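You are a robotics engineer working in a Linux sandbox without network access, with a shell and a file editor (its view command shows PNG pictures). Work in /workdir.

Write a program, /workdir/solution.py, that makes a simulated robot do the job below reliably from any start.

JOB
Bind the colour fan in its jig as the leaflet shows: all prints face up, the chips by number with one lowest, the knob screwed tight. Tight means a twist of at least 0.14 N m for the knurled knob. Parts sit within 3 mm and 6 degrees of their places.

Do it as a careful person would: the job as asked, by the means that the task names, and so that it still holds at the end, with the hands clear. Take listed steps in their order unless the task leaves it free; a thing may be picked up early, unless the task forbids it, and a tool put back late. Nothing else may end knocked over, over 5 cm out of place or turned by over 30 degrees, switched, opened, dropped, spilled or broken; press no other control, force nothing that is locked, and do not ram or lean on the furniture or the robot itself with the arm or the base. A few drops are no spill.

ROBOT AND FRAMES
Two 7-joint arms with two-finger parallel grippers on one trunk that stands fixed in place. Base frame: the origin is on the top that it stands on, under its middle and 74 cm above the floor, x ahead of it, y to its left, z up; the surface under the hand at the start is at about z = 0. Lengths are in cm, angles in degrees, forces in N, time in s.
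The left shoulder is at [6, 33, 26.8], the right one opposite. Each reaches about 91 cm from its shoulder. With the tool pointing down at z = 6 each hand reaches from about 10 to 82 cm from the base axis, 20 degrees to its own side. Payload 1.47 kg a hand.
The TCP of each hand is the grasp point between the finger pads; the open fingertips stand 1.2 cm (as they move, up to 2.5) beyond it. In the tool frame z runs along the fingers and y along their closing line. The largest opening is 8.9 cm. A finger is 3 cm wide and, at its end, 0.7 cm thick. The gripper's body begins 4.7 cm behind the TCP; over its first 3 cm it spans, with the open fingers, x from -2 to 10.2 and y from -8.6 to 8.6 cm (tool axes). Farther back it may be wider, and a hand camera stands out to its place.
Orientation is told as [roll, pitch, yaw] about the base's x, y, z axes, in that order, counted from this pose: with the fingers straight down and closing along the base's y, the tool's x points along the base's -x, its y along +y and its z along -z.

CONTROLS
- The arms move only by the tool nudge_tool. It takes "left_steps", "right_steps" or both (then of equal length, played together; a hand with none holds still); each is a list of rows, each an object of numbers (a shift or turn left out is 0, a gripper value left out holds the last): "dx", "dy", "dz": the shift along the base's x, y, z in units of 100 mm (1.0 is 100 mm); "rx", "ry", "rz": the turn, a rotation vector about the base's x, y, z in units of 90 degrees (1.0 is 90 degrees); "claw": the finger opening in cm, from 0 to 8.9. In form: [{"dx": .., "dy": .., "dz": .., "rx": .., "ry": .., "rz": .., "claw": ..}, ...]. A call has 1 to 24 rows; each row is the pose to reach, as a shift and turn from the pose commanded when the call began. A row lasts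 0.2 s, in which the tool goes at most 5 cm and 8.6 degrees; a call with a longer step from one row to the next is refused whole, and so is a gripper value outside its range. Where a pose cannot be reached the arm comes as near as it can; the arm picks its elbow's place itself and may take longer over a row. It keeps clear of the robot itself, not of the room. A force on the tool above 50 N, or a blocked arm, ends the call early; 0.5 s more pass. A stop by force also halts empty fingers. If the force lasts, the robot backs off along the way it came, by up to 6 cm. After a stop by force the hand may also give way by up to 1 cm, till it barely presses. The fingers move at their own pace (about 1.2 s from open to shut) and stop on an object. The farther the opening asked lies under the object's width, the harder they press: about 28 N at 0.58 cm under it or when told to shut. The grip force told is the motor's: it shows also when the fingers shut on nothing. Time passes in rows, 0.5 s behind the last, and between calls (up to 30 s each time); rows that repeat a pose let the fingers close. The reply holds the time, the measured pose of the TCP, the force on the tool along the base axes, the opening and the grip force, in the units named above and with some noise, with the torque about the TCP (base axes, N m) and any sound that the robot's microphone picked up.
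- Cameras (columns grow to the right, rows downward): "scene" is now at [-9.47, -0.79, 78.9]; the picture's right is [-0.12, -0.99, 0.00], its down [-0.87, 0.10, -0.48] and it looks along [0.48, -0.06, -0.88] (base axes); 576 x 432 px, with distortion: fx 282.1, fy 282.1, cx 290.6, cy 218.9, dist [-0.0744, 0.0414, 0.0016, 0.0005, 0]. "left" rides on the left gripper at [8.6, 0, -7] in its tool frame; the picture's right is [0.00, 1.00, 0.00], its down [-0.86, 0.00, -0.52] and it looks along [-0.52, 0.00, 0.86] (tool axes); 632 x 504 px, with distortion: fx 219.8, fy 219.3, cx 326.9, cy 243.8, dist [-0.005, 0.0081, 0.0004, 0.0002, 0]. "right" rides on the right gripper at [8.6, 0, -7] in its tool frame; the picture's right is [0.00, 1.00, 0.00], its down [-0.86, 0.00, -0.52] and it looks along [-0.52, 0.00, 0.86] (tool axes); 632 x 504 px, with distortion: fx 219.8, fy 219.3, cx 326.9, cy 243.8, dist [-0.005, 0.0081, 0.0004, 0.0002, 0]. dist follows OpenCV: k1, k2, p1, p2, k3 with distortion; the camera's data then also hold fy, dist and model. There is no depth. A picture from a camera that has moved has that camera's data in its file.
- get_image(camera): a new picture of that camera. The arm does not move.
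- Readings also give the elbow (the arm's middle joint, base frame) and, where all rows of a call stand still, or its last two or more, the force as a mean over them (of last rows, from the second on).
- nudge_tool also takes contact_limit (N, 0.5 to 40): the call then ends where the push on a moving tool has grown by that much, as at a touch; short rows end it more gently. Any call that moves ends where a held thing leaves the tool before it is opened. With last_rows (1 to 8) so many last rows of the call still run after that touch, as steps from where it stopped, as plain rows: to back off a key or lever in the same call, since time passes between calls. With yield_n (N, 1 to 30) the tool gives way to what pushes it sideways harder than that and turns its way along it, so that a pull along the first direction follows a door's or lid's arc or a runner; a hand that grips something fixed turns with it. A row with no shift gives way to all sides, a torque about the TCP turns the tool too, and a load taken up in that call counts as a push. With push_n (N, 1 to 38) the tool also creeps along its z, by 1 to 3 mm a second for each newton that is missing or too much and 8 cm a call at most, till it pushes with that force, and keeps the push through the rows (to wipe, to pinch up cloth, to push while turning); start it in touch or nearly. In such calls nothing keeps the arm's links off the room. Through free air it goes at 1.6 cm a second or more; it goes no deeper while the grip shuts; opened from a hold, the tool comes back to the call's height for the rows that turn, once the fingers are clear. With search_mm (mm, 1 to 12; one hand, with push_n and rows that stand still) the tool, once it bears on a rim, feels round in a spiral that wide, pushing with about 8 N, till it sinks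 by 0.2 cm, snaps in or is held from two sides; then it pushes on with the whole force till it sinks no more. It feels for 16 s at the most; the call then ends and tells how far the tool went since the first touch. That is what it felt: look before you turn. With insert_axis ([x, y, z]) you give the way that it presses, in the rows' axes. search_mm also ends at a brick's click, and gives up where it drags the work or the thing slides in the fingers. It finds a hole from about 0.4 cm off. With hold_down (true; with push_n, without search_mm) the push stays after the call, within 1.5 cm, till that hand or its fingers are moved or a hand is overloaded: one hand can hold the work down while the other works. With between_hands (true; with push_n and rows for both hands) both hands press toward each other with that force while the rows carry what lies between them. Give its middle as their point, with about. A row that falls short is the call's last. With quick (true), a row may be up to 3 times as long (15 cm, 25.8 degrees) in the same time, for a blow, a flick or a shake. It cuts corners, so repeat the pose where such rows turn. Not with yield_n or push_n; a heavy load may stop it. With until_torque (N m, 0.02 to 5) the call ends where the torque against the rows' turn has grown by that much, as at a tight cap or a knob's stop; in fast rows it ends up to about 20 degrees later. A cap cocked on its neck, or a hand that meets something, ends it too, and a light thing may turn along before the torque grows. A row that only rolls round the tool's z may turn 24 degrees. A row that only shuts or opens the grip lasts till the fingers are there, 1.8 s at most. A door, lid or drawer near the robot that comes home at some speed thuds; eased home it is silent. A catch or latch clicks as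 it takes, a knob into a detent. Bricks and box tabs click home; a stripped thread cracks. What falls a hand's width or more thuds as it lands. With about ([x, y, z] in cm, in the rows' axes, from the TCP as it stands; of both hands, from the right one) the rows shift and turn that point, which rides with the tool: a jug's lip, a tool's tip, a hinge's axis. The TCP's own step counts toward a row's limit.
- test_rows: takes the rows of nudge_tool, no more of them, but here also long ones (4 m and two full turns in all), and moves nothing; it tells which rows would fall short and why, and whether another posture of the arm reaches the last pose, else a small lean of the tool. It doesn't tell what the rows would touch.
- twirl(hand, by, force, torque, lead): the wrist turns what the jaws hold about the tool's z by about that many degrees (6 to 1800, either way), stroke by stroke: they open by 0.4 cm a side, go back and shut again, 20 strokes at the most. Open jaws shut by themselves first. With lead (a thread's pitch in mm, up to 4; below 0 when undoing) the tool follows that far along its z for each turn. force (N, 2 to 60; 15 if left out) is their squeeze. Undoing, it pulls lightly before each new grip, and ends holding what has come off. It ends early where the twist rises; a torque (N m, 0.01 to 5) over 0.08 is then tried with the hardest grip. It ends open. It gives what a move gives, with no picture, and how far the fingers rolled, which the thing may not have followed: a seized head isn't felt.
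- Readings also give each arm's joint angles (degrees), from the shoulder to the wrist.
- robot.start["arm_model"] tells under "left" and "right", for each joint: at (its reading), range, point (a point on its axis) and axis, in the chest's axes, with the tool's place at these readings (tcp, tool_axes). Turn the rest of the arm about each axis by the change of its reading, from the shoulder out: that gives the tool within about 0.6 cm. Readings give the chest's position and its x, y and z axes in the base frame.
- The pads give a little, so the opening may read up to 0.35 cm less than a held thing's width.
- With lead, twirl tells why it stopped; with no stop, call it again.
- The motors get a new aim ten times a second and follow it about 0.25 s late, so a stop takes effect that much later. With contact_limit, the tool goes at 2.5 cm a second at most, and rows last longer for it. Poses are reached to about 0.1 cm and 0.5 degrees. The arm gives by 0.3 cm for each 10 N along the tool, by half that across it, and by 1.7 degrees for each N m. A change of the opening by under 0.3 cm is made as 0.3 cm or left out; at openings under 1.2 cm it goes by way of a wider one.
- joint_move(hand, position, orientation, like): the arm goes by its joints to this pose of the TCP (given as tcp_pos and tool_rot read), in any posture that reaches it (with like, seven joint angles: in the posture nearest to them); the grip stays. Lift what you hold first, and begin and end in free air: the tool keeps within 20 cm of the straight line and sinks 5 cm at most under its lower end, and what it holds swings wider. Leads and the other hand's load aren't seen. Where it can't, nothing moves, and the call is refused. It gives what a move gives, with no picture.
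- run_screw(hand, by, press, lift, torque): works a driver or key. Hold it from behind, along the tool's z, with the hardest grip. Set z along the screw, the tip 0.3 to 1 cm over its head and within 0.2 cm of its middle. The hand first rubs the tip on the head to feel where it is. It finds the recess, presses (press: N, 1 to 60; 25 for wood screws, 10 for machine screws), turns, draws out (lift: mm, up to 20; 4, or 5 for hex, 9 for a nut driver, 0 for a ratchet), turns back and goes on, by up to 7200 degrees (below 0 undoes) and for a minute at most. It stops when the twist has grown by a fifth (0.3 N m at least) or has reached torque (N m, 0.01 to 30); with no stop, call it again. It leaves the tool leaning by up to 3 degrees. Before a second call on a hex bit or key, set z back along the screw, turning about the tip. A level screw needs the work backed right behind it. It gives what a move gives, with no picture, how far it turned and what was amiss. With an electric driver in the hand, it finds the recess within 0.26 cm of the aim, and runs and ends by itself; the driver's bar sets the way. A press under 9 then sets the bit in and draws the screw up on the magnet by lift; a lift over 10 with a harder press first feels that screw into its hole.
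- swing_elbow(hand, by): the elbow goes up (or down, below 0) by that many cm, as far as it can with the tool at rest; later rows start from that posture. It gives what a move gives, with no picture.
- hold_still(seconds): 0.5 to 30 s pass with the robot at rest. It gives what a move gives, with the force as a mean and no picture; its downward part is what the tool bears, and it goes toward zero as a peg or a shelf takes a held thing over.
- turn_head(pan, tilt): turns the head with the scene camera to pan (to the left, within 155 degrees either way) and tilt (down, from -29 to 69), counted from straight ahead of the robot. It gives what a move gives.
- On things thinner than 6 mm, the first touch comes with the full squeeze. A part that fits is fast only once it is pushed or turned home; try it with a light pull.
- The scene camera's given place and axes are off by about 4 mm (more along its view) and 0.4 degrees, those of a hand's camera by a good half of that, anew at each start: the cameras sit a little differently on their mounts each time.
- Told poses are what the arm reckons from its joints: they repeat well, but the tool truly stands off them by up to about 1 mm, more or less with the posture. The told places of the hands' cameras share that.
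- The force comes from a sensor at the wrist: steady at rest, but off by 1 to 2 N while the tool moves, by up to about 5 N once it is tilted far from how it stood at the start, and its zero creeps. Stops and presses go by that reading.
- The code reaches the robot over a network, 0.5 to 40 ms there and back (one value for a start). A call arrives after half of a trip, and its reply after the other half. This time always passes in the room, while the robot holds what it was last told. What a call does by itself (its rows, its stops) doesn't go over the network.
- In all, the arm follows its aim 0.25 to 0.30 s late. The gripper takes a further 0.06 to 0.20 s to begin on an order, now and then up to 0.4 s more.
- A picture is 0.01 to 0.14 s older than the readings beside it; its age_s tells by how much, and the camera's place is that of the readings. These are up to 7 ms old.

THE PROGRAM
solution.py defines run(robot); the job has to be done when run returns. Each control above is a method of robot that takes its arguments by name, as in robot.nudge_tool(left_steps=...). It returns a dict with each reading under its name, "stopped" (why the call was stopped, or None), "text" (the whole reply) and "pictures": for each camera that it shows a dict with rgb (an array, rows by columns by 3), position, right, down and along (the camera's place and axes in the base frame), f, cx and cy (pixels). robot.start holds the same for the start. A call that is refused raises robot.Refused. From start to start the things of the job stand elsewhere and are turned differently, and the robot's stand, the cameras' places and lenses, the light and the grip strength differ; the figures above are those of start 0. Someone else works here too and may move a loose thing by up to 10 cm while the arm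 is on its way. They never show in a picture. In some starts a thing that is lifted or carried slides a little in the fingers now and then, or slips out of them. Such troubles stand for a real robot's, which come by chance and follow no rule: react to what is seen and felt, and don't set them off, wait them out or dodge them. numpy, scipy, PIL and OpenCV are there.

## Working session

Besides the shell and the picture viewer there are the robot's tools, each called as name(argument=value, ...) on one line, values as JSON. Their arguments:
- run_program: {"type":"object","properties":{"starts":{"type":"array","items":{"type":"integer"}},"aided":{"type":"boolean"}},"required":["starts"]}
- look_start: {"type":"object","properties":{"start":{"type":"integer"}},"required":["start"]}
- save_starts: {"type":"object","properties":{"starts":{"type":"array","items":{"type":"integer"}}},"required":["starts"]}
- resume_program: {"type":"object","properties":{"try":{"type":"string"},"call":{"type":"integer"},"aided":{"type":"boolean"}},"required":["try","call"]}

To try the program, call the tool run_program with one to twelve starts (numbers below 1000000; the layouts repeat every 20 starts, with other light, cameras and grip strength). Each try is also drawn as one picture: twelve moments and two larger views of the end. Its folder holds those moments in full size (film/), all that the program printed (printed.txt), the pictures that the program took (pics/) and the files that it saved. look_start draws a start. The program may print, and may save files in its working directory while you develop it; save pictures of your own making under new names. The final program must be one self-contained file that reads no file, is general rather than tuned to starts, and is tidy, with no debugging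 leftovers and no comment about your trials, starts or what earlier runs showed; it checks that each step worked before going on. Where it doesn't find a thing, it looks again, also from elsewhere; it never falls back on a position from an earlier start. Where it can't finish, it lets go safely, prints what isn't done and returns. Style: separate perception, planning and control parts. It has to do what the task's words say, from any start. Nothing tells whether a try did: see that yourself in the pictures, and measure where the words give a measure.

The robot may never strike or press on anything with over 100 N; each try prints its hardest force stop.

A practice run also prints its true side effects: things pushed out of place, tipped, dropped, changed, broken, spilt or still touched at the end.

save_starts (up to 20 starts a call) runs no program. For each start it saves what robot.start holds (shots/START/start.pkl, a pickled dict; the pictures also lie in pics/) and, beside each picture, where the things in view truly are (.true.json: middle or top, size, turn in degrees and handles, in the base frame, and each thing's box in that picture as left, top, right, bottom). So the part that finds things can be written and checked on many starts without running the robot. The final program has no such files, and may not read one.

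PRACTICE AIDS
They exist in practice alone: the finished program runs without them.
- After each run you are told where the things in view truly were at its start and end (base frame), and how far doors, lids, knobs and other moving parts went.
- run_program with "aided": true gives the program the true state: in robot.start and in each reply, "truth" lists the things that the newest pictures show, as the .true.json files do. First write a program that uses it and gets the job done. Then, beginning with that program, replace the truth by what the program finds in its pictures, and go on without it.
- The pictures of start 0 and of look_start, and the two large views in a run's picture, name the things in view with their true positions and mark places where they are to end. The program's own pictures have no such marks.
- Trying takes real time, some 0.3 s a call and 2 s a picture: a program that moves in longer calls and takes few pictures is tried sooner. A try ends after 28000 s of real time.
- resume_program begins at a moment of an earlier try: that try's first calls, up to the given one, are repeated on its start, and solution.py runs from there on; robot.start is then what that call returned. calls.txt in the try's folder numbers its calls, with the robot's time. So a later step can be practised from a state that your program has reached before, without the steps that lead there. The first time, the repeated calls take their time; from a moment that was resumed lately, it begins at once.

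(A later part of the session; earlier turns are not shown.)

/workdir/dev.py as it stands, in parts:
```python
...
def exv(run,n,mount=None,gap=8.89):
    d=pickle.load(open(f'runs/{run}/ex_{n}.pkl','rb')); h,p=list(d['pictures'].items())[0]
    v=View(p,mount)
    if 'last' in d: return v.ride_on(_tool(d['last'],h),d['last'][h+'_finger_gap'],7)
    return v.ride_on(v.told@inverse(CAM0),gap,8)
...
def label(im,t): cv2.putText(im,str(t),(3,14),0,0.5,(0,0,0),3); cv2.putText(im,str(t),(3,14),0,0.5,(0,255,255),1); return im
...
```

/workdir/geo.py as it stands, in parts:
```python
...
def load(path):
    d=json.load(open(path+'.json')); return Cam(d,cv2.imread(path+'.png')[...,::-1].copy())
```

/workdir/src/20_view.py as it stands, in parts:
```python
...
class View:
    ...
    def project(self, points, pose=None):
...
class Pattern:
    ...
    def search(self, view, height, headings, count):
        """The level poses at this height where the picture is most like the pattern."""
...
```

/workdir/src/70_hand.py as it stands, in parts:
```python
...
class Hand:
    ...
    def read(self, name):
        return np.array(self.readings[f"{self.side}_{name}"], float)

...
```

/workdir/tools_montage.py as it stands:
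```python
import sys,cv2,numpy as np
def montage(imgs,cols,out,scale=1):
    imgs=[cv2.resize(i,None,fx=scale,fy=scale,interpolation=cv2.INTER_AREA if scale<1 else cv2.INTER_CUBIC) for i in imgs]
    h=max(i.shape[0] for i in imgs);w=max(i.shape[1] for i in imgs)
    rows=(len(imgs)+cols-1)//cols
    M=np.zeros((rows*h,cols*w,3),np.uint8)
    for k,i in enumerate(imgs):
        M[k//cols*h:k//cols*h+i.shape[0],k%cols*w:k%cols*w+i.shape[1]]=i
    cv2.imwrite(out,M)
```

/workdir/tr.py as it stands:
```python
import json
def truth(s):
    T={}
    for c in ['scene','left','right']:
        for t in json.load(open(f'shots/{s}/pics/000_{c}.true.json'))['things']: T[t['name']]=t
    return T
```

```bash
cd /workdir && cat src/30_parts.py
```

```text
# =============================================================================
# Perception: the jig and the parts
# =============================================================================

def blueness(colours):
    """Low for wood, brass and yellow; about one for white and steel."""
    return (colours[..., 2] + 2.0) / (colours[..., 0] + 2.0)


def coolness(colours):
    """A shade that sets steel and grey paint off from wood, however they gleam."""
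    return 250 * np.minimum(blueness(colours), 1.1)


def wooden_share(colours):
    red, green, blue = colours.T
    return float(np.mean((red > green) & (green > blue) & (blueness(colours) > 0.25) & (blueness(colours) < 0.93)))


def ring(radius, z=0.0, count=16):
    return Outline.arc(0, 0, z, radius, 0, count).points


def ramp(value, low, high):
    return float(np.clip((value - low) / (high - low), 0, 1))


def correlation(a, b):
    a, b = a - a.mean(), b - b.mean()
    return float((a * b).sum() / max(np.linalg.norm(a) * np.linalg.norm(b), 1e-6))


class Jig:
    """Pose: on the table under the middle of the plate, x toward the guides."""

    name = "jig"
    outline = (Outline.rectangle(-7.5, 7.5, -5.5, 5.5, PLATE_TOP, 1.0, (30, 22))
               + Outline.line((3.6, -2.65), (4.85, -2.65), GUIDE_TOP, 5.0, 4)
               + Outline.line((4.85, 2.65), (3.6, 2.65), GUIDE_TOP, 5.0, 4))
    empty = (outline + Outline.line((-3.0, -1.2), (5.2, -1.2), BED_TOP, 1.0, 14)
             + Outline.line((5.2, 1.2), (-3.0, 1.2), BED_TOP, 1.0, 14)
             + Outline.line((5.22, -1.1), (5.22, 1.1), BED_TOP, 1.0, 6))
    pattern = Pattern(17.5, 13.5, 0.4, WOOD, [(patch(-7.5, 7.5, -5.5, 5.5), PLATE_BLUE)], coolness)

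    def guides_shown(self, view, pose):
        """Whether yellow stands where the guides should."""
        for side in (-1, 1):
            colours = view.colours(apply(pose, box((3.9, 4.2, 4.5), (side * 2.4,), (4.5, 5.2, 5.9))))
            if ((blueness(colours) < 0.5) & (colours[:, 1] > 0.7 * colours[:, 0])).sum() < 5:
                return False
        return True

    def fit(self, views, pose, doubt=0.3, tries=6):
        return fit_pose(views, self.outline, pose, (doubt, doubt, 0, 0, 0, 5 * doubt), tries=tries, enough=0.8)

    def find(self, view):
        found = []
        for guess in self.pattern.search(view, PLATE_TOP, range(0, 180, 4), 4):
            for turn in (0, 180):
                pose, quality = self.fit([view], raised(guess, 0) @ level(0, 0, 0, turn))
                if self.guides_shown(view, pose):
                    found.append((pose, quality))
        return found


class Strip:
    """A chip or a cover. Pose: in the middle of the printed face, x away from the hole."""

    CELL = 0.15
    body = (Outline.line((-4.1, -1.8), (5.1, -1.8), 0, 0.24, 16) + Outline.line((5.1, 1.8), (-4.1, 1.8), 0, 0.24, 16)
            + Outline.line((5.5, -1.4), (5.5, 1.4), 0, 0.24, 8) + Outline.line((-5.5, 0.6), (-5.5, -0.6), 0, 0.24, 3)
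            + Outline.arc(-4.1, 0.4, 0, 1.4, 0.24, 6, 90, 180) + Outline.arc(-4.1, -0.4, 0, 1.4, 0.24, 6, 180, 270)
            + Outline.arc(5.1, -1.4, 0, 0.4, 0.24, 2, 270, 360) + Outline.arc(5.1, 1.4, 0, 0.4, 0.24, 2, 0, 90)
            + Outline.arc(STRIP_HOLE_X, 0, 0, HOLE_WIDTH / 2, 0.24, 12, 360, 0))
    corners = box((-5.5, 5.5), (-1.8, 1.8), (0.0,))

    def __init__(self, name, thickness, colour, layers=(), outline=body, ink=None, ink_corner=None):
        """`ink` is the print in cells, from `ink_corner` toward -x (rows) and -y (columns)."""
        def face(x, y):
            return patch(-4.1, 5.5, -1.8, 1.8)(x, y) | (np.hypot(x + 4.1, np.maximum(abs(y) - 0.4, 0)) < 1.4)
        self.name, self.thickness, self.outline, self.ink, self.ink_corner = name, thickness, outline, ink, ink_corner
        self.pattern = Pattern(12.4, 5.0, 0.3, WOOD,
                               [(face, colour), (disc(HOLE_WIDTH, STRIP_HOLE_X), (60, 48, 36)), *layers])
        self.rivals = []

    @classmethod
    def in_order(cls):
        """Back cover, chips 1 to 12 and title cover."""
        rows = [row.split() for row in NUMBERS.split("\n") if row]
        label, stripe = (2.1, 5.1, -1.5, 1.5), (-2.65, 4.95, 0.55, 1.45)
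        chips = []
        for k, colour in enumerate(CHIP_COLOURS):
            cells = [[".+#".index(cell) / 2 for cell in row[k % 6]] for row in rows[k // 6 * 12:k // 6 * 12 + 12]]
            half = 0.45 if k < 9 else 0.75
            layers = [(patch(*label), PAPER), (patch(3.15, 4.9, -half, half), (105, 105, 105))]
            outline = cls.body if min(colour) > 200 else cls.body + Outline.rectangle(*label, 0, 0, (8, 8))
            chips.append(cls(f"chip {k + 1}", CHIP_THICKNESS, colour, layers, outline,
                             np.pad(cells, ((1, 0), (2, 2))), (5.025, 1.125)))
        for chip in chips:
            chip.rivals = chips
        title = cls("title cover", COVER_THICKNESS, CREAM, [(patch(*stripe), STRIPE_GREEN)],
                    cls.body + Outline.rectangle(*stripe, 0, 0, (10, 3)),
                    np.pad(np.ones((50, 6)), ((3, 2), (1, 4))), (5.3, 1.53))
        return [cls("back cover", COVER_THICKNESS, INK), *chips, title]

    def likeness(self, view, pose, play=0):
        """How well the face agrees with this strip's print, from 0 to 1."""
        if self.ink is None:
            return self.plainness(view, pose)
        xs, ys = (first - self.CELL * np.arange(-play, count + play)
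                  for first, count in zip(self.ink_corner, self.ink.shape))
        face, seen = view.flatten(pose, xs, ys)
        if seen.mean() < 0.7:
            return 0.0
        corner, along, across = view.project(apply(pose, [(4, 0, 0), (4 + self.CELL, 0, 0), (4, self.CELL, 0)]))
        blur = [0.8 / max(np.linalg.norm(step - corner), 0.2) for step in (across, along)]
        ink = cv2.GaussianBlur(self.ink, (0, 0), sigmaX=blur[0], sigmaY=blur[1], borderType=cv2.BORDER_REPLICATE)
        windows = [np.s_[i:i + ink.shape[0], j:j + ink.shape[1]] for i, j in np.ndindex(2 * play + 1, 2 * play + 1)]
        lightness = face[..., 0] if self.rivals else 2 * face[..., 0] - 1.7 * face[..., 1]
        return max(0.0, *(correlation(ink[seen[w]], -lightness[w][seen[w]]) for w in windows))

    @staticmethod
    def plainness(view, pose):
        """Near one for a dark, colourless face without print."""
        face, seen = view.flatten(pose, np.arange(-3.0, 5.1, 0.15), np.arange(-1.3, 1.31, 0.15))
        if seen.mean() < 0.6:
            return 0.0
        grey = face.mean(-1) / view.brightness
        printed = (grey - cv2.GaussianBlur(grey, (0, 0), 4))[seen].std()
        coloured = np.median(np.ptp(face[seen], axis=-1)) / view.brightness
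        return ramp(printed, 0.12, 0.05) * ramp(coloured, 0.3, 0.15) * ramp(np.percentile(grey[seen], 20), 1.1, 0.7)

    def fit(self, views, pose, spread, tries=1):
        """The quality is low if the print is that of another strip."""
        def judge(fitted):
            return ramp(self.likeness(views[-1], fitted), 0.2, 0.85)
        pose, quality = fit_pose(views, self.outline, pose, spread, tries=tries, judge=judge)
        if self.ink is None:
            turned = fit_pose(views, self.outline, pose @ level(0, 0, 0, 180), spread, tries=tries, judge=judge)
            pose, quality = max((pose, quality), turned, key=lambda fitted: fitted[1])
        if self.rivals:
            lead = self.likeness(views[-1], pose, 1) - max(rival.likeness(views[-1], pose, 1) for rival in self.rivals)
            quality *= ramp(lead, -0.04, -0.005)
        return pose, quality

    def find(self, view, rest):
        return [self.fit([view], guess, (0.2, 0.15, 0.15, 0, 0, 2), 3)
                for guess in self.pattern.search(view, rest + self.thickness, range(0, 360, 5), 4)]


class Washer:
    """Pose: in the middle of the upper face."""

    name = "washer"
    outline = (Outline.arc(0, 0, 0, WASHER_WIDTH / 2, WASHER_THICKNESS, 24)
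               + Outline.arc(0, 0, 0, HOLE_WIDTH / 2, WASHER_THICKNESS, 12, 360, 0))
    pattern = Pattern(3.4, 3.4, 0.15, WOOD, [(disc(WASHER_WIDTH), PAPER), (disc(HOLE_WIDTH), WOOD)])

    def likeness(self, view, pose):
        """How clearly a white ring stands out from what is around it."""
        hole, face, around = (view.colours(apply(pose, ring(radius))) for radius in (0.2, 0.78, 1.5))
        if min(len(hole), len(face), len(around)) < 8:
            return 0.0
        brighter = np.percentile(face.min(-1), 15) / max(np.percentile(around.min(-1), 65), np.median(hole.min(-1)))
        return (ramp(brighter, 1.0, 1.4) * ramp(np.median(face.min(-1) / face.max(-1)), 0.5, 0.7)
                * ramp(wooden_share(around), 0.3, 0.6))

    def fit(self, views, pose, spread, tries=1):
        return fit_pose(views, self.outline, pose, np.r_[spread[:5], 0], (4, 3, 2, 2), tries)

    def find(self, view, rest):
        fits = [self.fit([view], guess, (0.2, 0.2, 0, 0, 0, 0))
                for guess in self.pattern.search(view, rest + WASHER_THICKNESS, [0], 6)]
        return [(pose, quality * self.likeness(view, pose)) for pose, quality in fits]


class Post:
    """Pose: under the middle of the head, z along the shank."""

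    name = "post"
    outline = (Outline.rectangle(-0.8, 0.8, -0.8, 0.8, POST_HEAD_HEIGHT, POST_HEAD_HEIGHT, (7, 7))
               + Outline.flanks(1.2, 4.2, POST_WIDTH / 2, 5) + Outline.flanks(4.65, 5.2, 0.28, 3)
               + Outline.arc(0, 0, POST_LENGTH, 0.2, 0, 6))
    pattern = Pattern(3.2, 3.2, 0.15, WOOD, [(patch(-0.8, 0.8, -0.8, 0.8), STEEL)], coolness)

    def likeness(self, view, pose):
        """How clearly steel shows at the head and at the tip, with wood around the head."""
        head = view.colours(apply(pose, box((-0.6, 0.6), (-0.6, 0.6), (POST_HEAD_HEIGHT,))))
        tip = view.colours(apply(pose, np.outer(np.linspace(4.6, 5.4, 5), UP)))
        around = view.colours(apply(pose, ring(1.7)))
        if len(head) < 2 or len(tip) < 3 or len(around) < 6:
            return 0.0
        ground = np.percentile(blueness(around), 60)
        return (ramp(np.median(blueness(head)) / ground, 1.0, 1.2) * ramp(np.median(blueness(tip)) / ground, 1.0, 1.2)
                * ramp(wooden_share(around), 0.5, 0.8))

    def fit(self, views, pose, spread, tries=1):
        return fit_pose(views, self.outline, pose, spread, (4, 3, 2, 2), tries, enough=0.8)

    def find(self, view, rest):
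        fits = [self.fit([view], raised(guess, rest), (0.15, 0.15, 0, 0, 0, 8), 3)
                for guess in self.pattern.search(view, rest + POST_HEAD_HEIGHT, range(0, 90, 15), 12)]
        return [(pose, quality * self.likeness(view, pose)) for pose, quality in fits]
```

```bash
cd /workdir && cat src/50_arm.py src/70_hand.py devlog.py dev.py
```

```text
# =============================================================================
# Planning: the arm's postures and paths
# =============================================================================

class Arm:
    """The kinematics of one arm."""

    def __init__(self, model, chest):
        self.rest = np.array(model["at"], float)
        self.limits = np.array(model["range"], float)
        self.points = apply(chest, model["point"])
        self.axes = unit(np.array(model["axis"]) @ chest[:3, :3].T)
        u, _, vt = np.linalg.svd(np.array(model["tool_axes"]).T)
        self.tool = chest @ frame(model["tcp"], u @ vt)
        self.shoulder = self.points[0]

    def chain(self, angles):
        """The tool's pose, and a point and the direction of each joint's axis."""
        moved, points, axes = np.eye(4), [], []
        for point, axis, change in zip(self.points, self.axes, angles - self.rest):
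            points.append(apply(moved, point))
            axes.append(moved[:3, :3] @ axis)
            turn = spin(*(axis * change))
            moved = moved @ frame(point - turn @ point, turn)
        return moved @ self.tool, np.array(points), np.array(axes)

    def approach(self, angles, pose, rounds, free=slice(None)):
        """The least change of the free joints that brings the tool to a pose, and the miss."""
        angles = np.array(angles, float)
        for _ in range(rounds):
            tool, points, axes = self.chain(angles)
            miss = np.r_[pose[:3, 3] - tool[:3, 3], 20 * np.radians(turn_between(tool, pose))]
            slopes = np.r_[np.cross(axes, tool[:3, 3] - points).T, 20 * axes.T][:, free]
            step = np.degrees(slopes.T @ np.linalg.solve(slopes @ slopes.T + 0.05 * np.eye(6), miss))
            angles[free] += step * min(1.0, 25 / max(np.abs(step).max(), 1e-6))
        return angles, distance(self.chain(angles)[0], pose)

    def posture(self, pose, swivel=0.0):
        """Joint angles for a pose with the elbow up, or None."""
        away = pose[:3, 3] - self.shoulder
        bearing = np.degrees(np.arctan2(away[1], away[0]))
        sense = self.axes[0, 2]
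        seed = [sense * bearing, -10, swivel, 130, 0, 55, sense * wrapped(bearing - heading(pose))]
        angles, miss = self.approach(seed, pose, 9, [0, 1, 3, 4, 5, 6])
        angles[6] = wrapped(angles[6])
        return angles if miss < 0.2 else None

    def follow(self, angles, poses):
        """The postures that the arm takes along a path of poses, or None."""
        postures = []
        for pose in poses:
            angles, miss = self.approach(angles, pose, 2)
            if miss > 0.5:
                return None
            postures.append(angles)
        return postures

    def slack(self, angles):
        """The degrees left to the nearest joint limit."""
        return float(min((angles - self.limits[:, 0]).min(), (self.limits[:, 1] - angles).min()))

    def left_extent(self, angles):
        """How far to the left the arm's housings reach."""
        _, points, axes = self.chain(angles)
        caps = [points[k, 1] + max(0, 14.3 * axes[k, 1]) + 4.4 * np.sqrt(1 - axes[k, 1] ** 2) for k in (1, 3)]
        return max(*caps, points[6, 1] + 6)


def path_through(start, waypoints, stride, swing):
    """Poses along straight legs, at most `stride` cm and `swing` degrees apart."""
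    poses = []
    for goal in waypoints:
        count = max(distance(start, goal) / stride, np.linalg.norm(turn_between(start, goal)) / swing)
        count = max(int(np.ceil(count - 1e-6)), 1)
        poses += [between(start, goal, (k + 1) / count) for k in range(count)]
        start = goal
    return poses


# =============================================================================
# Control: one hand
# =============================================================================

class Hand:
    """An arm with its gripper and camera. `readings` is shared and always the newest."""

    def __init__(self, robot, side, readings):
        self.robot, self.side, self.readings = robot, side, readings
        chest = frame(readings["chest position"], np.array(readings["chest axes"]).T)
        self.arm = Arm(readings["arm_model"][side], chest)
        self.camera = inverse(self.pose) @ View(readings["pictures"][side]).told
        self.mount = np.eye(4)

    def read(self, name):
        return np.array(self.readings[f"{self.side}_{name}"], float)

    @property
    def pose(self):
        turn = Rotation.from_euler("xyz", self.read("tool_rot"), degrees=True).as_matrix()
        return frame(self.read("tcp_pos"), turn @ TOOL_DOWN)

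    @property
    def opening(self):
        return float(self.read("finger_gap"))

    @property
    def angles(self):
        return self.read("joint angles")

    def call(self, control, **arguments):
        reply = getattr(self.robot, control)(**arguments)
        self.readings.update(reply)
        return reply

    def look(self):
        view = View(self.robot.get_image(camera=self.side)["pictures"][self.side], self.mount)
        return view.ride_on(view.told @ inverse(self.camera), self.opening)

    def move(self, *waypoints, opening=None, stride=3.5, rest=1, **options):
        """Goes straight through the waypoints; returns why it was stopped, or None."""
        poses = path_through(self.pose, waypoints or [self.pose], stride, 8.0)
        poses += poses[-1:] * rest
        for first in range(0, len(poses), 24):
            start = self.pose
            rows = [dict(zip(("dx", "dy", "dz", "rx", "ry", "rz"),
                             [*(pose[:3, 3] - start[:3, 3]) / 10, *turn_between(start, pose) / 90]))
                    for pose in poses[first:first + 24]]
            rows = [{key: float(value) for key, value in row.items()} for row in rows]
            if opening is not None:
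                rows[0]["claw"] = float(opening)
            stopped = self.call("nudge_tool", **{f"{self.side}_steps": rows}, **options)["stopped"]
            if stopped:
                return stopped
        return None

    def set_opening(self, opening):
        self.call("nudge_tool", **{f"{self.side}_steps": [{"claw": float(opening)}, {}]})

    def swing_to(self, pose, angles):
        """Goes by the joints to a pose, in the posture given."""
        turn = Rotation.from_matrix(pose[:3, :3] @ TOOL_DOWN).as_euler("xyz", degrees=True)
        return self.call("joint_move", hand=self.side, position=pose[:3, 3].tolist(),
                         orientation=turn.tolist(), like=[float(a) for a in angles])["stopped"]


# ---- development only ----
import pickle as _pk, time as _tm
_LOG=open('log.txt','w')
def log(*a):
    print(*[np.round(x,2).tolist() if isinstance(x,(np.ndarray,float)) else x for x in a],file=_LOG,flush=True)
def P(pose):
    return '(%.2f %.2f %.2f | %s)'%(*pose[:3,3],' '.join('%.1f'%a for a in Rotation.from_matrix(pose[:3,:3]).as_euler('xyz',degrees=True)))
_N=[0,0]
_call0=Hand.call
def _call(self,control,**a):
    _N[0]+=1
    try: r=_call0(self,control,**a)
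    except self.robot.Refused as e:
        log('  #%d'%_N[0],self.side,control,'REFUSED',str(e)[:300]); raise
    s=self.side
    extra=[l for l in r['text'].split('\n') if not l.startswith(('left_','right_','clock','chest','head pan','left joints','right joints','stopped in'))]
    log('  #%d'%_N[0],s[0],control[:5],{k:v for k,v in a.items() if not k.endswith('steps') and k not in('like','hand','position','orientation')} or '','t',r['clock'],*r[s+'_tcp_pos'],'|',*r[s+'_tool_rot'],'F',*r[s+'_force'],'Tz',r[s+'_wrist_torque'][2],'gap',r[s+'_finger_gap'],r[s+'_finger_force'],'q',*np.round(r[s+'_joint angles']).astype(int).tolist(),'STOP' if r['stopped'] else '',(r['stopped'] or '').replace('the force on the tool changed by as much as was asked','TOUCH').replace("; the commanded pose now lies on the row's line, as far along as the tool got",'')[:200],' '.join(extra)[:400])
    return r
Hand.call=_call
_look0=Hand.look
def _look(self,name=''):
    _N[0]+=1; _N[1]+=1
    v=_look0(self)
    d={k:x for k,x in v.__dict__.items() if k not in('pixels','rgb','free','findings')}; d['png']=cv2.imencode('.png',v.rgb)[1]; d['opening']=self.opening; d['side']=self.side
    _pk.dump(d,open('v%03d.pkl'%_N[1],'wb')); log('  #%d'%_N[0],'look',self.side,'v%03d'%_N[1],name)
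    return v
Hand.look=_look
def resumed(robot,s):
    rd=_pk.load(open(f'/workdir/shots/{s}/start.pkl','rb')); L,R=Hand(robot,'left',rd),Hand(robot,'right',rd)
    log('start keys',list(robot.start.keys())); R.call('hold_still',seconds=0.5)
    return L,R
import glob,pickle,json,sys,time,os
exec(''.join(open(f).read() for f in sorted(glob.glob('/workdir/src/*.py'))))
from tools_montage import montage
from tr import truth
np.set_printoptions(precision=2,suppress=True,linewidth=160)
def _tool(d,h): return frame(d[h+'_tcp_pos'],Rotation.from_euler('xyz',d[h+'_tool_rot'],degrees=True).as_matrix()@TOOL_DOWN)
_c, _s = np.cos(np.radians(31.13)), np.sin(np.radians(31.13))
CAM0 = np.array([[0, -_c, -_s, 8.57], [1, 0, 0, 0], [0, -_s, _c, -7.06], [0, 0, 0, 1]])
def exv(run,n,mount=None,gap=8.89):
    d=pickle.load(open(f'runs/{run}/ex_{n}.pkl','rb')); h,p=list(d['pictures'].items())[0]
    v=View(p,mount)
    if 'last' in d: return v.ride_on(_tool(d['last'],h),d['last'][h+'_finger_gap'],7)
    return v.ride_on(v.told@inverse(CAM0),gap,8)
def stv(s,h):
    d=pickle.load(open(f'shots/{s}/start.pkl','rb')); v=View(d['pictures'][h])
    return v if h=='scene' else v.ride_on(_tool(d,h),8.89,8)
def rv(run,n,mount=None):
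    run=glob.glob(f'runs/{run}*')[0]
    d=pickle.load(open(f'{run}/v{n:03d}.pkl','rb')); v=View.__new__(View); v.__dict__.update(d)
    v.rgb=cv2.imdecode(d['png'],1); v.pixels=v.rgb.astype(np.float32); v.free=np.ones(v.rgb.shape[:2],np.uint8)
    v.findings={}; v.brightness=float(np.median(v.pixels[:300:4, ::4]))
    if mount is not None: v.pose=v.told@mount
    return v.ride_on(v.tool,d['opening'])
def P(pose):
    return '(%.2f %.2f %.2f | %s)'%(*pose[:3,3],' '.join('%.1f'%a for a in Rotation.from_matrix(pose[:3,:3]).as_euler('xyz',degrees=True)))
def draw(view,pix=(),sc=1,crop=None,mask=False,at=None):
    im=view.rgb[...,::-1].copy()
    if mask: im[view.free==0,2]=200
    o=np.zeros(2)
    if crop is not None:
        crop=np.array(crop)
        c=(np.vstack(pix).mean(0) if at is None else np.array(at)).round().astype(int); o=np.maximum(c-crop,0); im=im[o[1]:o[1]+2*crop[1],o[0]:o[0]+2*crop[0]]
        if im.size==0: im=np.zeros((2*crop[1],2*crop[0],3),np.uint8)
    im=cv2.resize(im,None,fx=sc,fy=sc,interpolation=cv2.INTER_CUBIC)
    for k,Q in enumerate(pix):
        for p in Q:
            q=((p-o+0.5)*sc-0.5).round().astype(int)
            if 0<=q[0]<im.shape[1] and 0<=q[1]<im.shape[0]: cv2.circle(im,tuple(map(int,q)),1 if sc>1.5 else 0,[(0,255,0),(255,0,255),(0,255,255),(255,255,0)][k%4],-1)
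    return im
def label(im,t): cv2.putText(im,str(t),(3,14),0,0.5,(0,0,0),3); cv2.putText(im,str(t),(3,14),0,0.5,(0,255,255),1); return im
def grid(view,pose,x0,x1,y0,y1,ppc,step=0.5,gamma=1):
    xs=np.arange(x1,x0,-1/ppc);ys=np.arange(y1,y0,-1/ppc)
    im=view.flatten(pose,xs,ys)[0][...,::-1]; im=(255*(im/255)**gamma).astype(np.uint8).copy()
    for x in np.arange(np.ceil(x0/step)*step,x1,step):
        r=int(round((x1-x)*ppc)); cv2.line(im,(0,r),(10,r),(0,255,0),1); cv2.putText(im,f'{x:g}',(12,r+4),0,0.35,(0,255,0),1)
    for y in np.arange(np.ceil(y0/step)*step,y1,step):
        r=int(round((y1-y)*ppc)); cv2.line(im,(r,0),(r,10),(0,255,0),1); cv2.putText(im,f'{y:g}',(r-10,22),0,0.35,(0,255,0),1)
    return im

COL='red orange yellow green teal blue purple pink brown grey silver white'.split()
TN=['back cover']+[c+' chip' for c in COL]+['title cover']
```

```bash
cd /workdir && cat expB.py expC.py expF.py t9.py t7.py tr.py; cat vk.py; ls runs; ls runs/005_start3 runs/006_start16
```

```text
import json
def run(robot):
    L,R=resumed(robot,0)
    T={}
    for c in ['scene','left','right']:
        for t in json.load(open(f'/workdir/shots/0/pics/000_{c}.true.json'))['things']: T[t['name']]=t
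    J=level(30.94,-6.04,0,-0.25)
    names=['back cover']+[n+' chip' for n in 'red orange yellow green teal blue purple pink brown grey silver white'.split()]+['title cover']
    top=2.0; last=R
    for n in names:
        t=T[n]; C=level(*t['centre'][:2],2.0,t['yaw']+90); h=L if C[1,3]>J[1,3] else R
        if h is not last:
            p=frame((33,J[1,3]+(26 if last is L else -26),14),tool_axes(0)); last.swing_to(p,last.arm.posture(p)); last=h
        for lean in (0,12,20):
            dip=0.15+lean*0.012
            ax=tool_axes(0,lean); G=frame(np.array([0.5,0,-dip+1.5*np.sin(np.radians(lean))])-2.47*ax[:,2],ax)
            q=h.arm.posture(raised(C@G,10)); q2=h.arm.posture(C@G)
            if q is not None and h.arm.slack(q)>8 and h.arm.slack(q2)>8: break
        log('=====',n,h.side,lean)
        h.set_opening(5.0)
        h.swing_to(raised(C@G,10),q); h.look('over '+n)
        h.move(shifted(C@G,(0,0,0.7))); h.move(C@G,stride=0.2,contact_limit=4); h.look('at')
        h.set_opening(3.2); G=inverse(C)@h.pose
        h.move(raised(C,7.7)@G); h.look('lifted')
        goal=J@level(-0.25,0,top)
        h.move(raised(goal,7.7)@G); h.move(raised(goal,7.3)@G); h.look('over post')
        h.move(shifted(goal,(0,0,dip+0.1))@G,stride=0.3,contact_limit=3); h.look('down')
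        log('chip bottom',(h.pose@inverse(G))[2,3],'stack',top)
        h.set_opening(5.0)
        h.move(raised(h.pose,11)); h.look('after')
        top+=t['size'][2] if 'cover' in n else 0.24
def run(robot):
    L,R=resumed(robot,0); h=R
    J=level(30.94,-6.04,0,-0.25); post=apply(J,(-4.25,0,0))
    h.set_opening(3.6)
    g=frame((40.2,-32.1,9),tool_axes(2)); h.swing_to(g,h.arm.posture(g)); h.look('over washer')
    h.move(raised(g,5)); h.move(raised(g,1.8+2.53),stride=0.2,contact_limit=4); h.look('at')
    h.set_opening(1.8); h.move(raised(g,10.2)); h.look('lifted')
    t=frame((post[0],post[1],10.2),tool_axes(0)); h.move(t); h.move(raised(t,9.8)); h.look('over post')
    h.move(raised(t,5.48+2.5),stride=0.2,contact_limit=3); h.look('down'); h.set_opening(3.6); h.move(raised(t,12)); h.look('after')
    h.set_opening(4.2)
    g=frame((46.7,-40.4,9),tool_axes(0)); h.swing_to(g,h.arm.posture(g)); h.look('over knob')
    h.move(raised(g,6)); h.move(raised(g,1.5+2.53),stride=0.2,contact_limit=4); h.look('at')
    h.set_opening(1.9); h.move(raised(g,11)); h.look('lifted')
    h.move(raised(t,11)); h.move(raised(t,10.3)); h.look('over post')
    h.move(raised(t,8.4),stride=0.1,contact_limit=3); h.look('down')
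    log('knob bottom',h.pose[2,3]-2.83)
    for k in range(2):
        rows=[dict(rz=-(i+1)*10/90) for i in range(12)]
        r=h.call('nudge_tool',right_steps=rows,push_n=4); h.look('turned')
        log('knob bottom',h.pose[2,3]-2.83)
        if k==0:
            z=h.pose; h.set_opening(3.4); h.move(frame(z[:3,3],tool_axes(0))); h.set_opening(1.9)
def run(robot):
    rd=dict(robot.start); L,R=Hand(robot,'left',rd),Hand(robot,'right',rd); h=R
    p=frame((32,26,18),tool_axes(0)); L.swing_to(p,L.arm.posture(p))
    h.set_opening(0.0)
    J=level(30.94,-6.04,0,-0.25)
    def touch(name,xy,z,yaw=0):
        p=frame((*xy[:2],12),tool_axes(yaw)); h.swing_to(p,h.arm.posture(p)); out=[]
        for k in range(2):
            h.move(raised(p,z+2.48+0.7)); h.move(raised(p,z+2.48-0.5),stride=0.06,contact_limit=2); out.append(round(h.pose[2,3]-2.48,3))
        log('TOUCH',name,out); h.move(raised(p,12))
    touch('table',apply(J,(-10,0,0)),0)
    touch('plate',apply(J,(-2,-3.7,0)),1.0)
    touch('plate2',apply(J,(-2,3.7,0)),1.0)
    touch('bed',apply(J,(0,0,0)),2.0)
    touch('pocket',apply(J,(-4.25,0,0)),2.0)
    touch('guide',apply(J,(4.2,-2.4,0)),6.1)
    touch('rack',(46,-33),1.2)
    touch('chip',(42.9,-25.2),2.24)
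    touch('knob',(46.7,-40.4),2.7)
    touch('table2',(44,-48),0)
    # underside of the back cover
    C=level(40.2,28.4,2.0,3); G=frame((0.5,0,2.3),tool_axes(0)); L.set_opening(5); L.swing_to(raised(C@G,10),L.arm.posture(raised(C@G,10)))
    L.move(C@G); L.set_opening(3.2); L.move(raised(C@G,20))
    h.set_opening(8.9); p=frame((32,-26,22),tool_axes(0)); h.swing_to(p,h.arm.posture(p))
    p=frame((30,12,24),tool_axes(0)); L.move(p); L.move(frame((30,8,24),spin(x=-75)@tool_axes(0)))
    p=frame((30,-14,18),spin(x=70)@tool_axes(0)); h.move(p); h.look('under')
    L.move(frame((30,12,24),tool_axes(0))); L.move(raised(C@G,10)); L.move(C@G); L.set_opening(5); L.move(raised(C@G,12))
from dev import *
S=Strip.in_order()
def rep(L,t,T,hd=True):
    if t not in T: return '?'
    L=sorted(L,key=lambda a:-a[1]); ok=[np.linalg.norm(np.array(T[t]['centre'][:2])-a[:2,3])<1.0 and (not hd or abs(wrapped(heading(a)-T[t]['yaw']-90))<4) for a,q in L]
    g=max([q for (a,q),o in zip(L,ok) if o],default=-1); b=max([q for (a,q),o in zip(L,ok) if not o],default=0)
    return ('%.2f'%g if g>=0 else '--')+('/%.2f'%b if b>0.3 else '')
for run,s,ns in (('006_start18',18,('left_park','right_park','left_jig0','right_binding')),('006_start16',16,('left_park','right_park')),('006_start0',0,('left_park','right_park'))):
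  T=truth(s)
  for n in ns:
    v=exv(run,n); t0=time.time(); out=[]
    for k,x in enumerate(S):
        t=T[TN[k]]; vis=visible_share(v,x.body,level(*t['centre'][:2],2.24,t['yaw']+90))
        r=rep(x.find(v,RAIL_TOP),TN[k],T)
        if vis>0.3 or r!='--': out.append('%d[%.1f]:%s'%(k,vis,r))
    t2=time.time(); j=Jig().find(v); t3=time.time()
    w=rep(Washer().find(v,WASHER_REST),'nylon washer',T,0); p=rep(Post().find(v,RACK_TOP),'binding post',T,0)
    print(run,n,'t %.1f %.1f %.1f'%((t2-t0)/14,t3-t2,time.time()-t3),' '.join(out)); print('   jig',[(P(a),round(q,2)) for a,q in j],'W',w,'P',p)
exec(open('t4.py').read().split('B=[]')[0])
MM={}
J=level(30.94,-6.04,0,-0.25)
LAB=Outline.rectangle(2.1,5.1,-1.5,1.5,0,0,(8,8))
def model(a):
    return (Outline.rectangle(-7.5-a[0],7.5+a[6],-5.5-a[1],5.5+a[1],1+a[2],1,(30,22))
      +Outline.line((-3+0,-1.2-a[3]),(5.2,-1.2-a[3]),2+a[4],1,16)+Outline.line((5.2,1.2+a[3]),(-3,1.2+a[3]),2+a[4],1,16)
      +Outline.line((5.25+a[5],-1.1),(5.25+a[5],1.1),2+a[4],1,6))
for side in ('right','left'):
    V=[]
    for k,nm in enumerate(names):
        for j in (1,2):
            v=rv('010',6*(k+1)+j)
            if v.side==side: 
                t=T[nm+' chip']; v.C=level(*t['centre'][:2],2.24,t['yaw']+90); v.k=k; V.append(v)
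    ks=sorted({v.k for v in V})
    W=[exv('004_start0',f'j{i}') for i in range(6)]+[exv('003_start0',f'jig{i}') for i in range(4)]+[exv('006_start0',f'right_jig{i}') for i in range(4)]+[rv('009',n) for n in (5,6,7,8,9)] if side=='right' else [rv('010',n) for n in (6,18,30,36,48,60,72)]
    for w in W: w.k=None
    def pred(x,v):
        cam=v.told@offset(x[:6])
        if v.k is None:
            o=model(x[9:16]) 
            if side=='left': o=o.where(o.points[:,2]<1.5)
            return o.seen(v,J@level(x[6],x[7],0,x[8]),cam)
        i=16+3*ks.index(v.k)
        o=BODY+LAB if v.k<10 else BODY
        return o.seen(v,v.C@level(x[i],x[i+1],0,x[i+2]),cam)
    st=np.zeros(16+3*len(ks)); st[:6]=[-0.069, 0.102, -0.066, -0.125, -0.395, 0.236] if side=='right' else [0.079, 0.316, -0.078, -0.072, -0.215, -0.522]
    x,q=fit_edges(V+W,pred,[.3]*3+[.3]*3+[.2,.2,1]+[.3]*7+[.04,.04,.4]*len(ks),(4,3,2,2,2),st)
    print(side,x[:6].round(3).tolist(),x[6:9].round(3),x[9:16].round(3),q); MM[side]=offset(x[:6])
pickle.dump(MM,open('m0b.pkl','wb'))
import json
def truth(s):
    T={}
    for c in ['scene','left','right']:
        for t in json.load(open(f'shots/{s}/pics/000_{c}.true.json'))['things']: T[t['name']]=t
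    return T
from geo import *; from tools_montage import *
import re
ims=[]
for s in [1,3,6,7,9,10,12,17,16]:
    t=open(f'runs/005_start{s}/printed.txt').read()
    k=np.array(re.search(r'knob \[(.*?)\]',t).group(1).split(),float)
    for n in ['k0','k1','k2','k3','k4','k5']:
        d=pickle.load(open(f'runs/005_start{s}/ex_{n}.pkl','rb'))
        c=Cam(d['pictures']['right']); u,v=c.proj(k).round().astype(int)
        im=c.rgb[v-36:v+36,u-50:u+50][::-1,::-1,::-1]
        ims.append(im.copy())
montage(ims,6,'v/a.png',2.8)
002_start1
003_start0
004_start0
005_start1
005_start10
005_start12
005_start16
005_start17
005_start3
005_start6
005_start7
005_start9
006_start0
006_start16
006_start18
008_start0
009_start0
010_start0
011_start0
012_start0
013_start0
014_start0
runs/005_start3:
calls.txt
ex_k0.pkl
ex_k1.pkl
ex_k2.pkl
ex_k3.pkl
ex_k4.pkl
ex_k5.pkl
film
film.png
pics
printed.txt
solution.py

runs/006_start16:
calls.txt
ex_left_back.pkl
ex_left_brown.pkl
ex_left_jig0.pkl
ex_left_jig1.pkl
ex_left_jig2.pkl
ex_left_jig3.pkl
ex_left_low_teal.pkl
ex_left_park.pkl
ex_left_teal.pkl
ex_right_binding.pkl
ex_right_blue.pkl
ex_right_grey.pkl
ex_right_jig0.pkl
ex_right_jig1.pkl
ex_right_jig2.pkl
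ex_right_jig3.pkl
ex_right_low_blue.pkl
ex_right_park.pkl
ex_right_title.pkl
film
film.png
log.txt
pics
printed.txt
solution.py
```

View /workdir/start0/pics/000_scene.png

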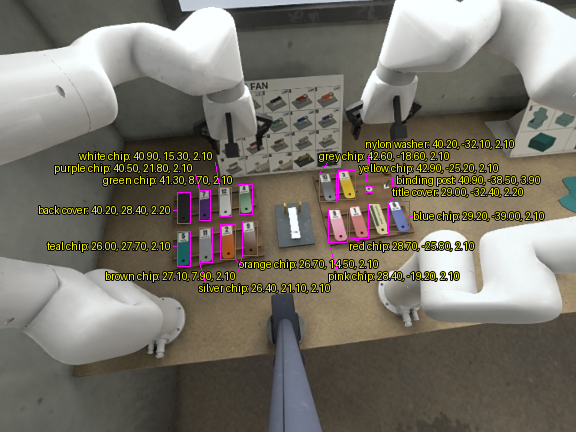

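```bash
cd /workdir && python3 vk.py && for s in 1 3 6 7 9 10 12 17 16; do grep -o "knob \[.*\]" runs/005_start$s/printed.txt | head -1; done; cat runs/005_start3/solution.py | tail -30
```

```text
knob [ 48.29144287 -26.66498699   1.5       ]
knob [ 44.6444284  -33.52197263   1.5       ]
knob [ 45.95497398 -32.7700231    1.5       ]
knob [ 42.57445468 -25.99475199   1.5       ]
knob [ 47.84320831 -37.85181317   1.5       ]
knob [ 41.88860918 -37.32945283   1.5       ]
knob [ 38.31209149 -43.08999075   1.5       ]
knob [ 44.49523467 -27.43356136   1.5       ]
knob [ 42.91623674 -27.17909292   1.5       ]
        return s.pic(h,name)
    def pic(s,c,name):
        r=s.r.get_image(camera=c)
        d={k:v for k,v in r.items()}
        pickle.dump(d,open(f'ex_{name}.pkl','wb'))
        return r
import cv2
def run(robot):
    e=Ex(robot)
    T={t['name']:t for t in robot.start['truth']} if isinstance(robot.start['truth'],list) else None
    if T is None: print(robot.start['truth'])
    w=np.array(T['nylon washer']['centre'])
    e.go('right',[w[0]+8,w[1]-4,18],[0,0,0]); r=e.pic('right','k0')
    p=r['pictures']['right']
    hsv=cv2.cvtColor(cv2.GaussianBlur(p['rgb'],(0,0),1.5),cv2.COLOR_RGB2HSV).astype(float)
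    v,u=np.mgrid[:504,:632]
    d=(u[...,None]-p['cx'])/p['f']*p['right']+(v[...,None]-p['cy'])/p['f']*p['down']+p['along']
    P=p['position']+d*((1.5-p['position'][2])/d[...,2])[...,None]
    a=np.radians(T['nylon washer']['yaw']+90); q=P-w
    lx=q[...,0]*np.cos(a)+q[...,1]*np.sin(a); ly=-q[...,0]*np.sin(a)+q[...,1]*np.cos(a)
    m=(lx>1)&(lx<16)&(ly<3.3)&(ly>-15)&(v<300)
    sc=cv2.GaussianBlur(hsv[...,1]*m*(hsv[...,0]>13)*(hsv[...,0]<30),(0,0),4)
    i=np.unravel_index(sc.argmax(),sc.shape); k=P[i]; print('knob',k)
    e.go('right',[k[0],k[1],9],[0,0,0]); e.pic('right','k1')
    e.go('right',[k[0]+2,k[1],6],[0,0,0]); e.pic('right','k2')
    e.go('right',[k[0],k[1],9],[0,0,0])
    e.go('right',[k[0],k[1],9],[0,0,40]); e.pic('right','k3')
    e.go('right',[k[0],k[1],9],[0,0,-40]); e.pic('right','k4')
    e.go('right',[k[0],k[1],9],[0,0,-90]); e.pic('right','k5')
    print(e.last['text'])
```

View /workdir/v/a.png

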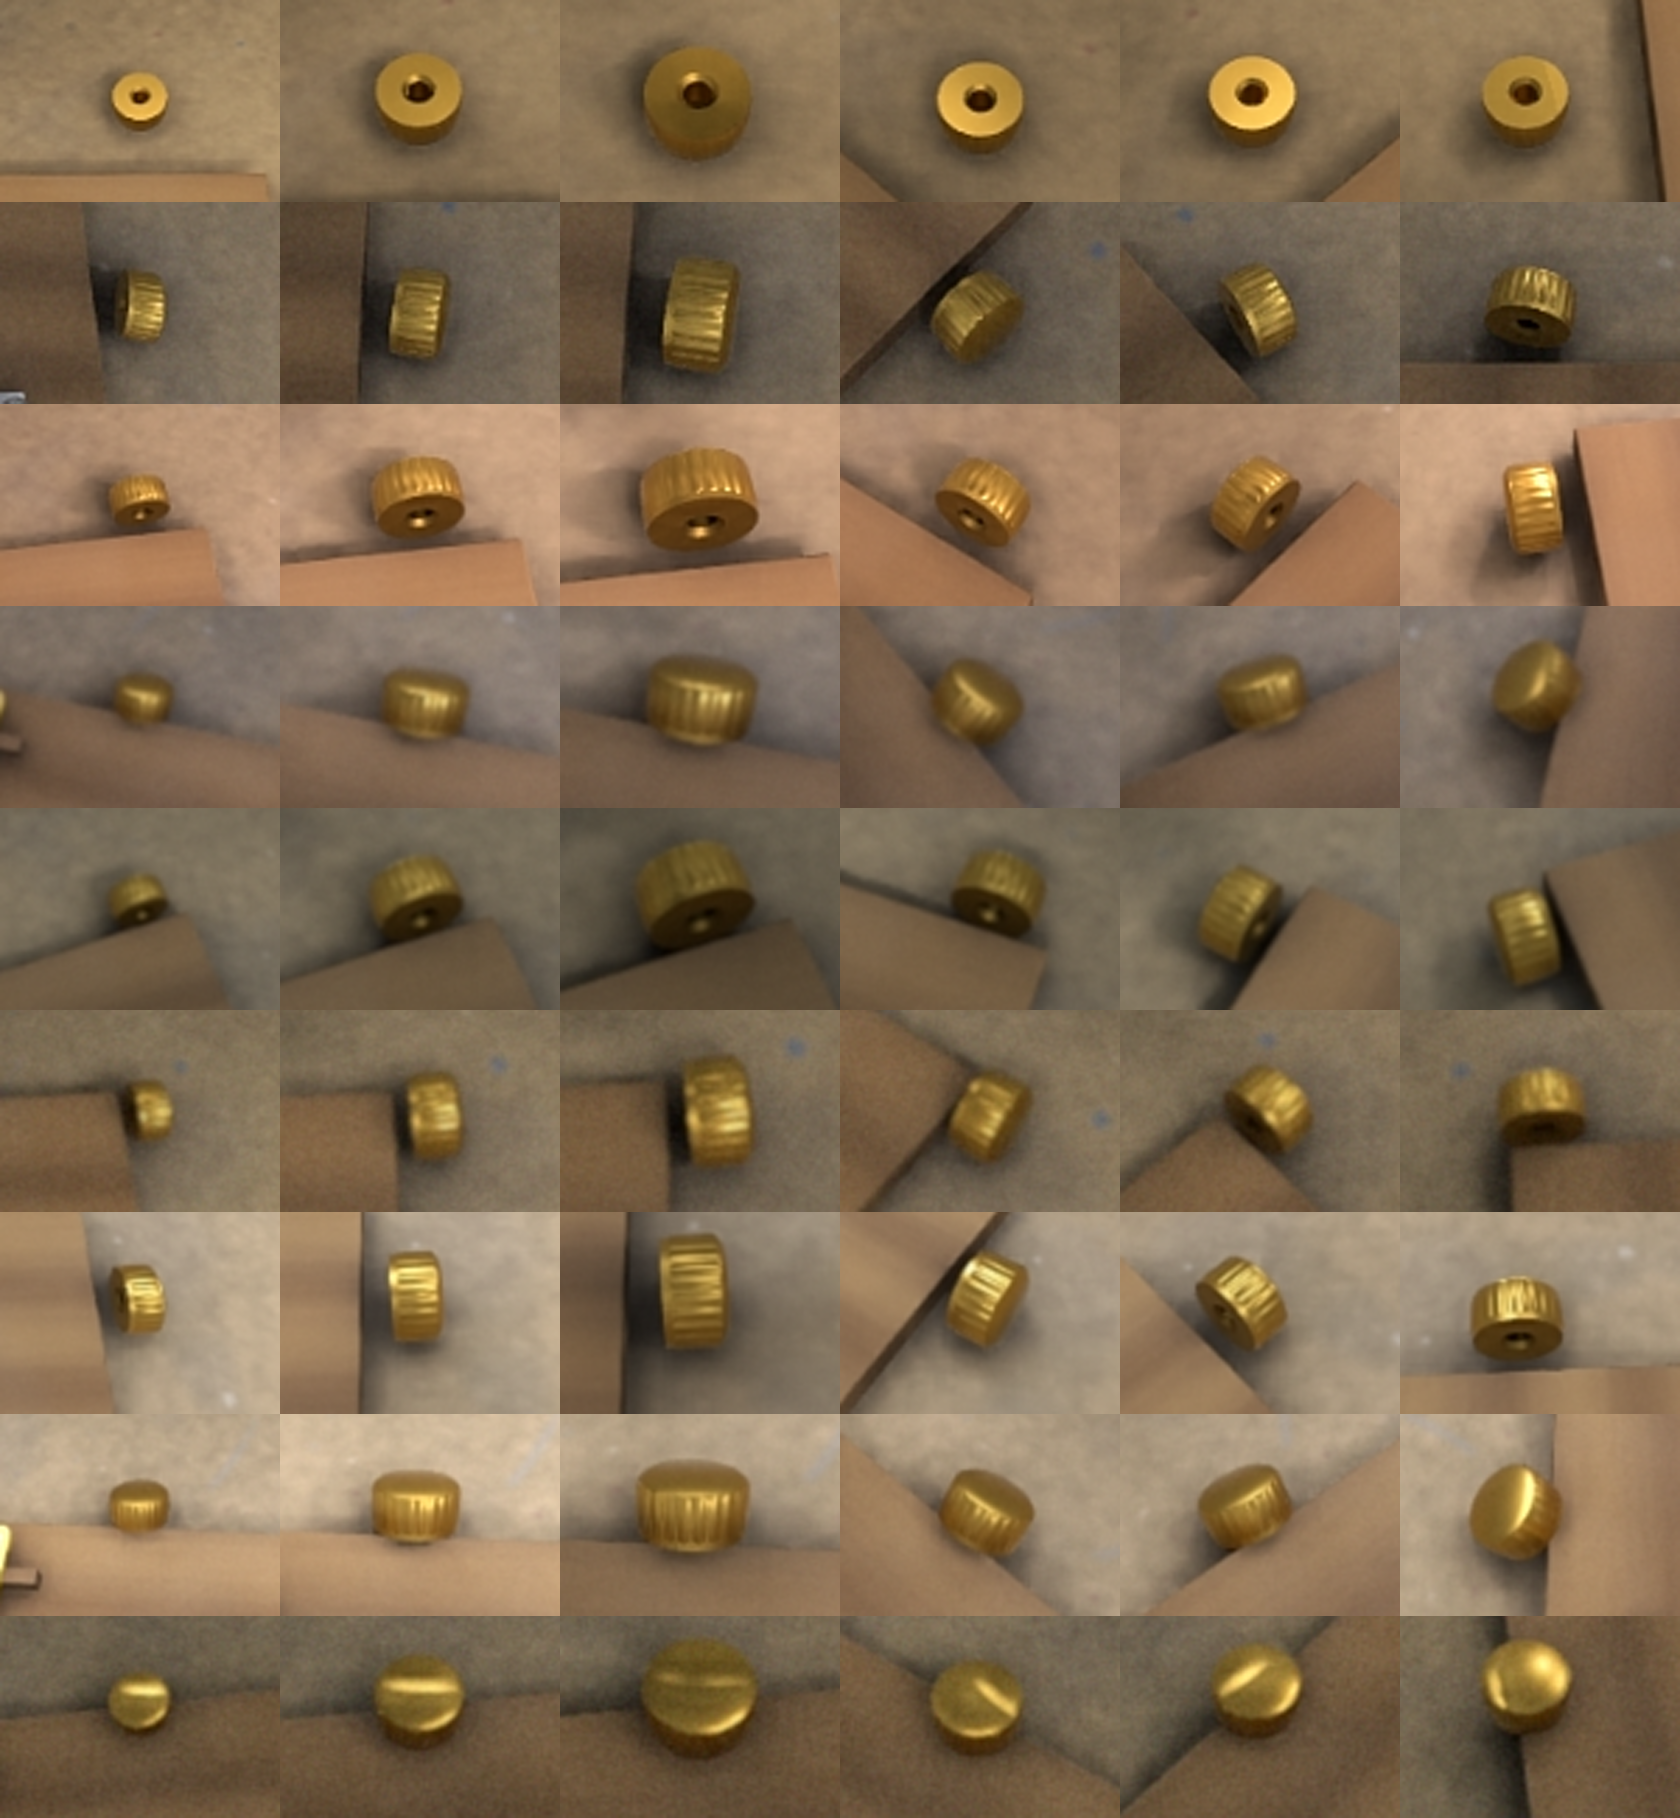

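```bash
cd /workdir && cat > t13.py <<'E'
from dev import *
import re
ims=[]
for s in [1,3,6,7,9,10,12,17,16]:
    t=open(f'runs/005_start{s}/printed.txt').read()
    k=np.array(re.search(r'knob \[(.*?)\]',t).group(1).split(),float)
    for n in ['k0','k1','k5']:
        v=exv(f'005_start{s}',n); u,w=v.project(k).round().astype(int)
        p=cv2.GaussianBlur(v.pixels,(0,0),0.8)[w-36:w+36,u-50:u+50][::-1,::-1]
        r=(p[...,2]+3)/(p[...,1]+3)
        ims.append(p[...,::-1].astype(np.uint8).copy())
        ims.append(label(cv2.applyColorMap(np.clip(r*255,0,255).astype(np.uint8),cv2.COLORMAP_TURBO),''))
        c=p[30:42,44:56].reshape(-1,3)
        if n=='k1': print(s,'knob B/G',np.percentile(r[26:46,42:58],[10,50,90]),'G/R',np.percentile(c[:,1]/c[:,0],[10,50,90]),'bg',np.percentile(np.r_[r[:10].ravel(),r[-10:].ravel()],[5,50,95]))
montage(ims,6,'v/a.png',2.0)
E
python3 t13.py; python3 - <<'E'
import pickle,numpy as np
d=pickle.load(open('/workdir/shots/0/start.pkl','rb'))
for s in ('left','right'):
    m=d['arm_model'][s]; print(s,m['range']); 
print(np.array(d['arm_model']['right']['point']).round(1),d['arm_model']['right']['tcp'],d['arm_model']['right']['at'])
E
```

```text
1 knob B/G [0.25 0.41 0.45] G/R [0.51 0.75 0.78] bg [0.73 0.74 0.76]
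3 knob B/G [0.44 0.47 0.52] G/R [0.79 0.8  0.82] bg [0.72 0.83 0.86]
6 knob B/G [0.29 0.38 0.49] G/R [0.59 0.63 0.73] bg [0.69 0.8  0.82]
7 knob B/G [0.44 0.49 0.56] G/R [0.74 0.78 0.85] bg [0.79 0.85 0.93]
9 knob B/G [0.27 0.37 0.5 ] G/R [0.66 0.71 0.82] bg [0.72 0.82 0.86]
10 knob B/G [0.41 0.48 0.7 ] G/R [0.78 0.8  0.81] bg [0.7  0.78 0.82]
12 knob B/G [0.38 0.45 0.55] G/R [0.72 0.77 0.81] bg [0.74 0.84 0.88]
17 knob B/G [0.41 0.45 0.53] G/R [0.71 0.77 0.84] bg [0.75 0.8  0.85]
16 knob B/G [0.31 0.43 0.5 ] G/R [0.75 0.79 0.81] bg [0.69 0.76 0.82]
left [[-175.0, 175.0], [-116.0, 118.0], [-175.0, 175.0], [-3.0, 181.0], [-175.0, 175.0], [-95.0, 178.0], [-175.0, 175.0]]
right [[-175.0, 175.0], [-116.0, 118.0], [-175.0, 175.0], [-3.0, 181.0], [-175.0, 175.0], [-95.0, 178.0], [-175.0, 175.0]]
[[  6.  -33.    0. ]
 [  6.  -33.    0. ]
 [ -0.2 -52.9  20.6]
 [  4.  -51.3  23.4]
 [ 32.4 -31.2  28.6]
 [ 32.4 -31.2  28.6]
 [ 38.1 -26.2  18.9]] [38.14, -26.24, 3.88] [72.77, -45.2, -42.51, 129.7, -28.78, 87.22, -138.55]
```

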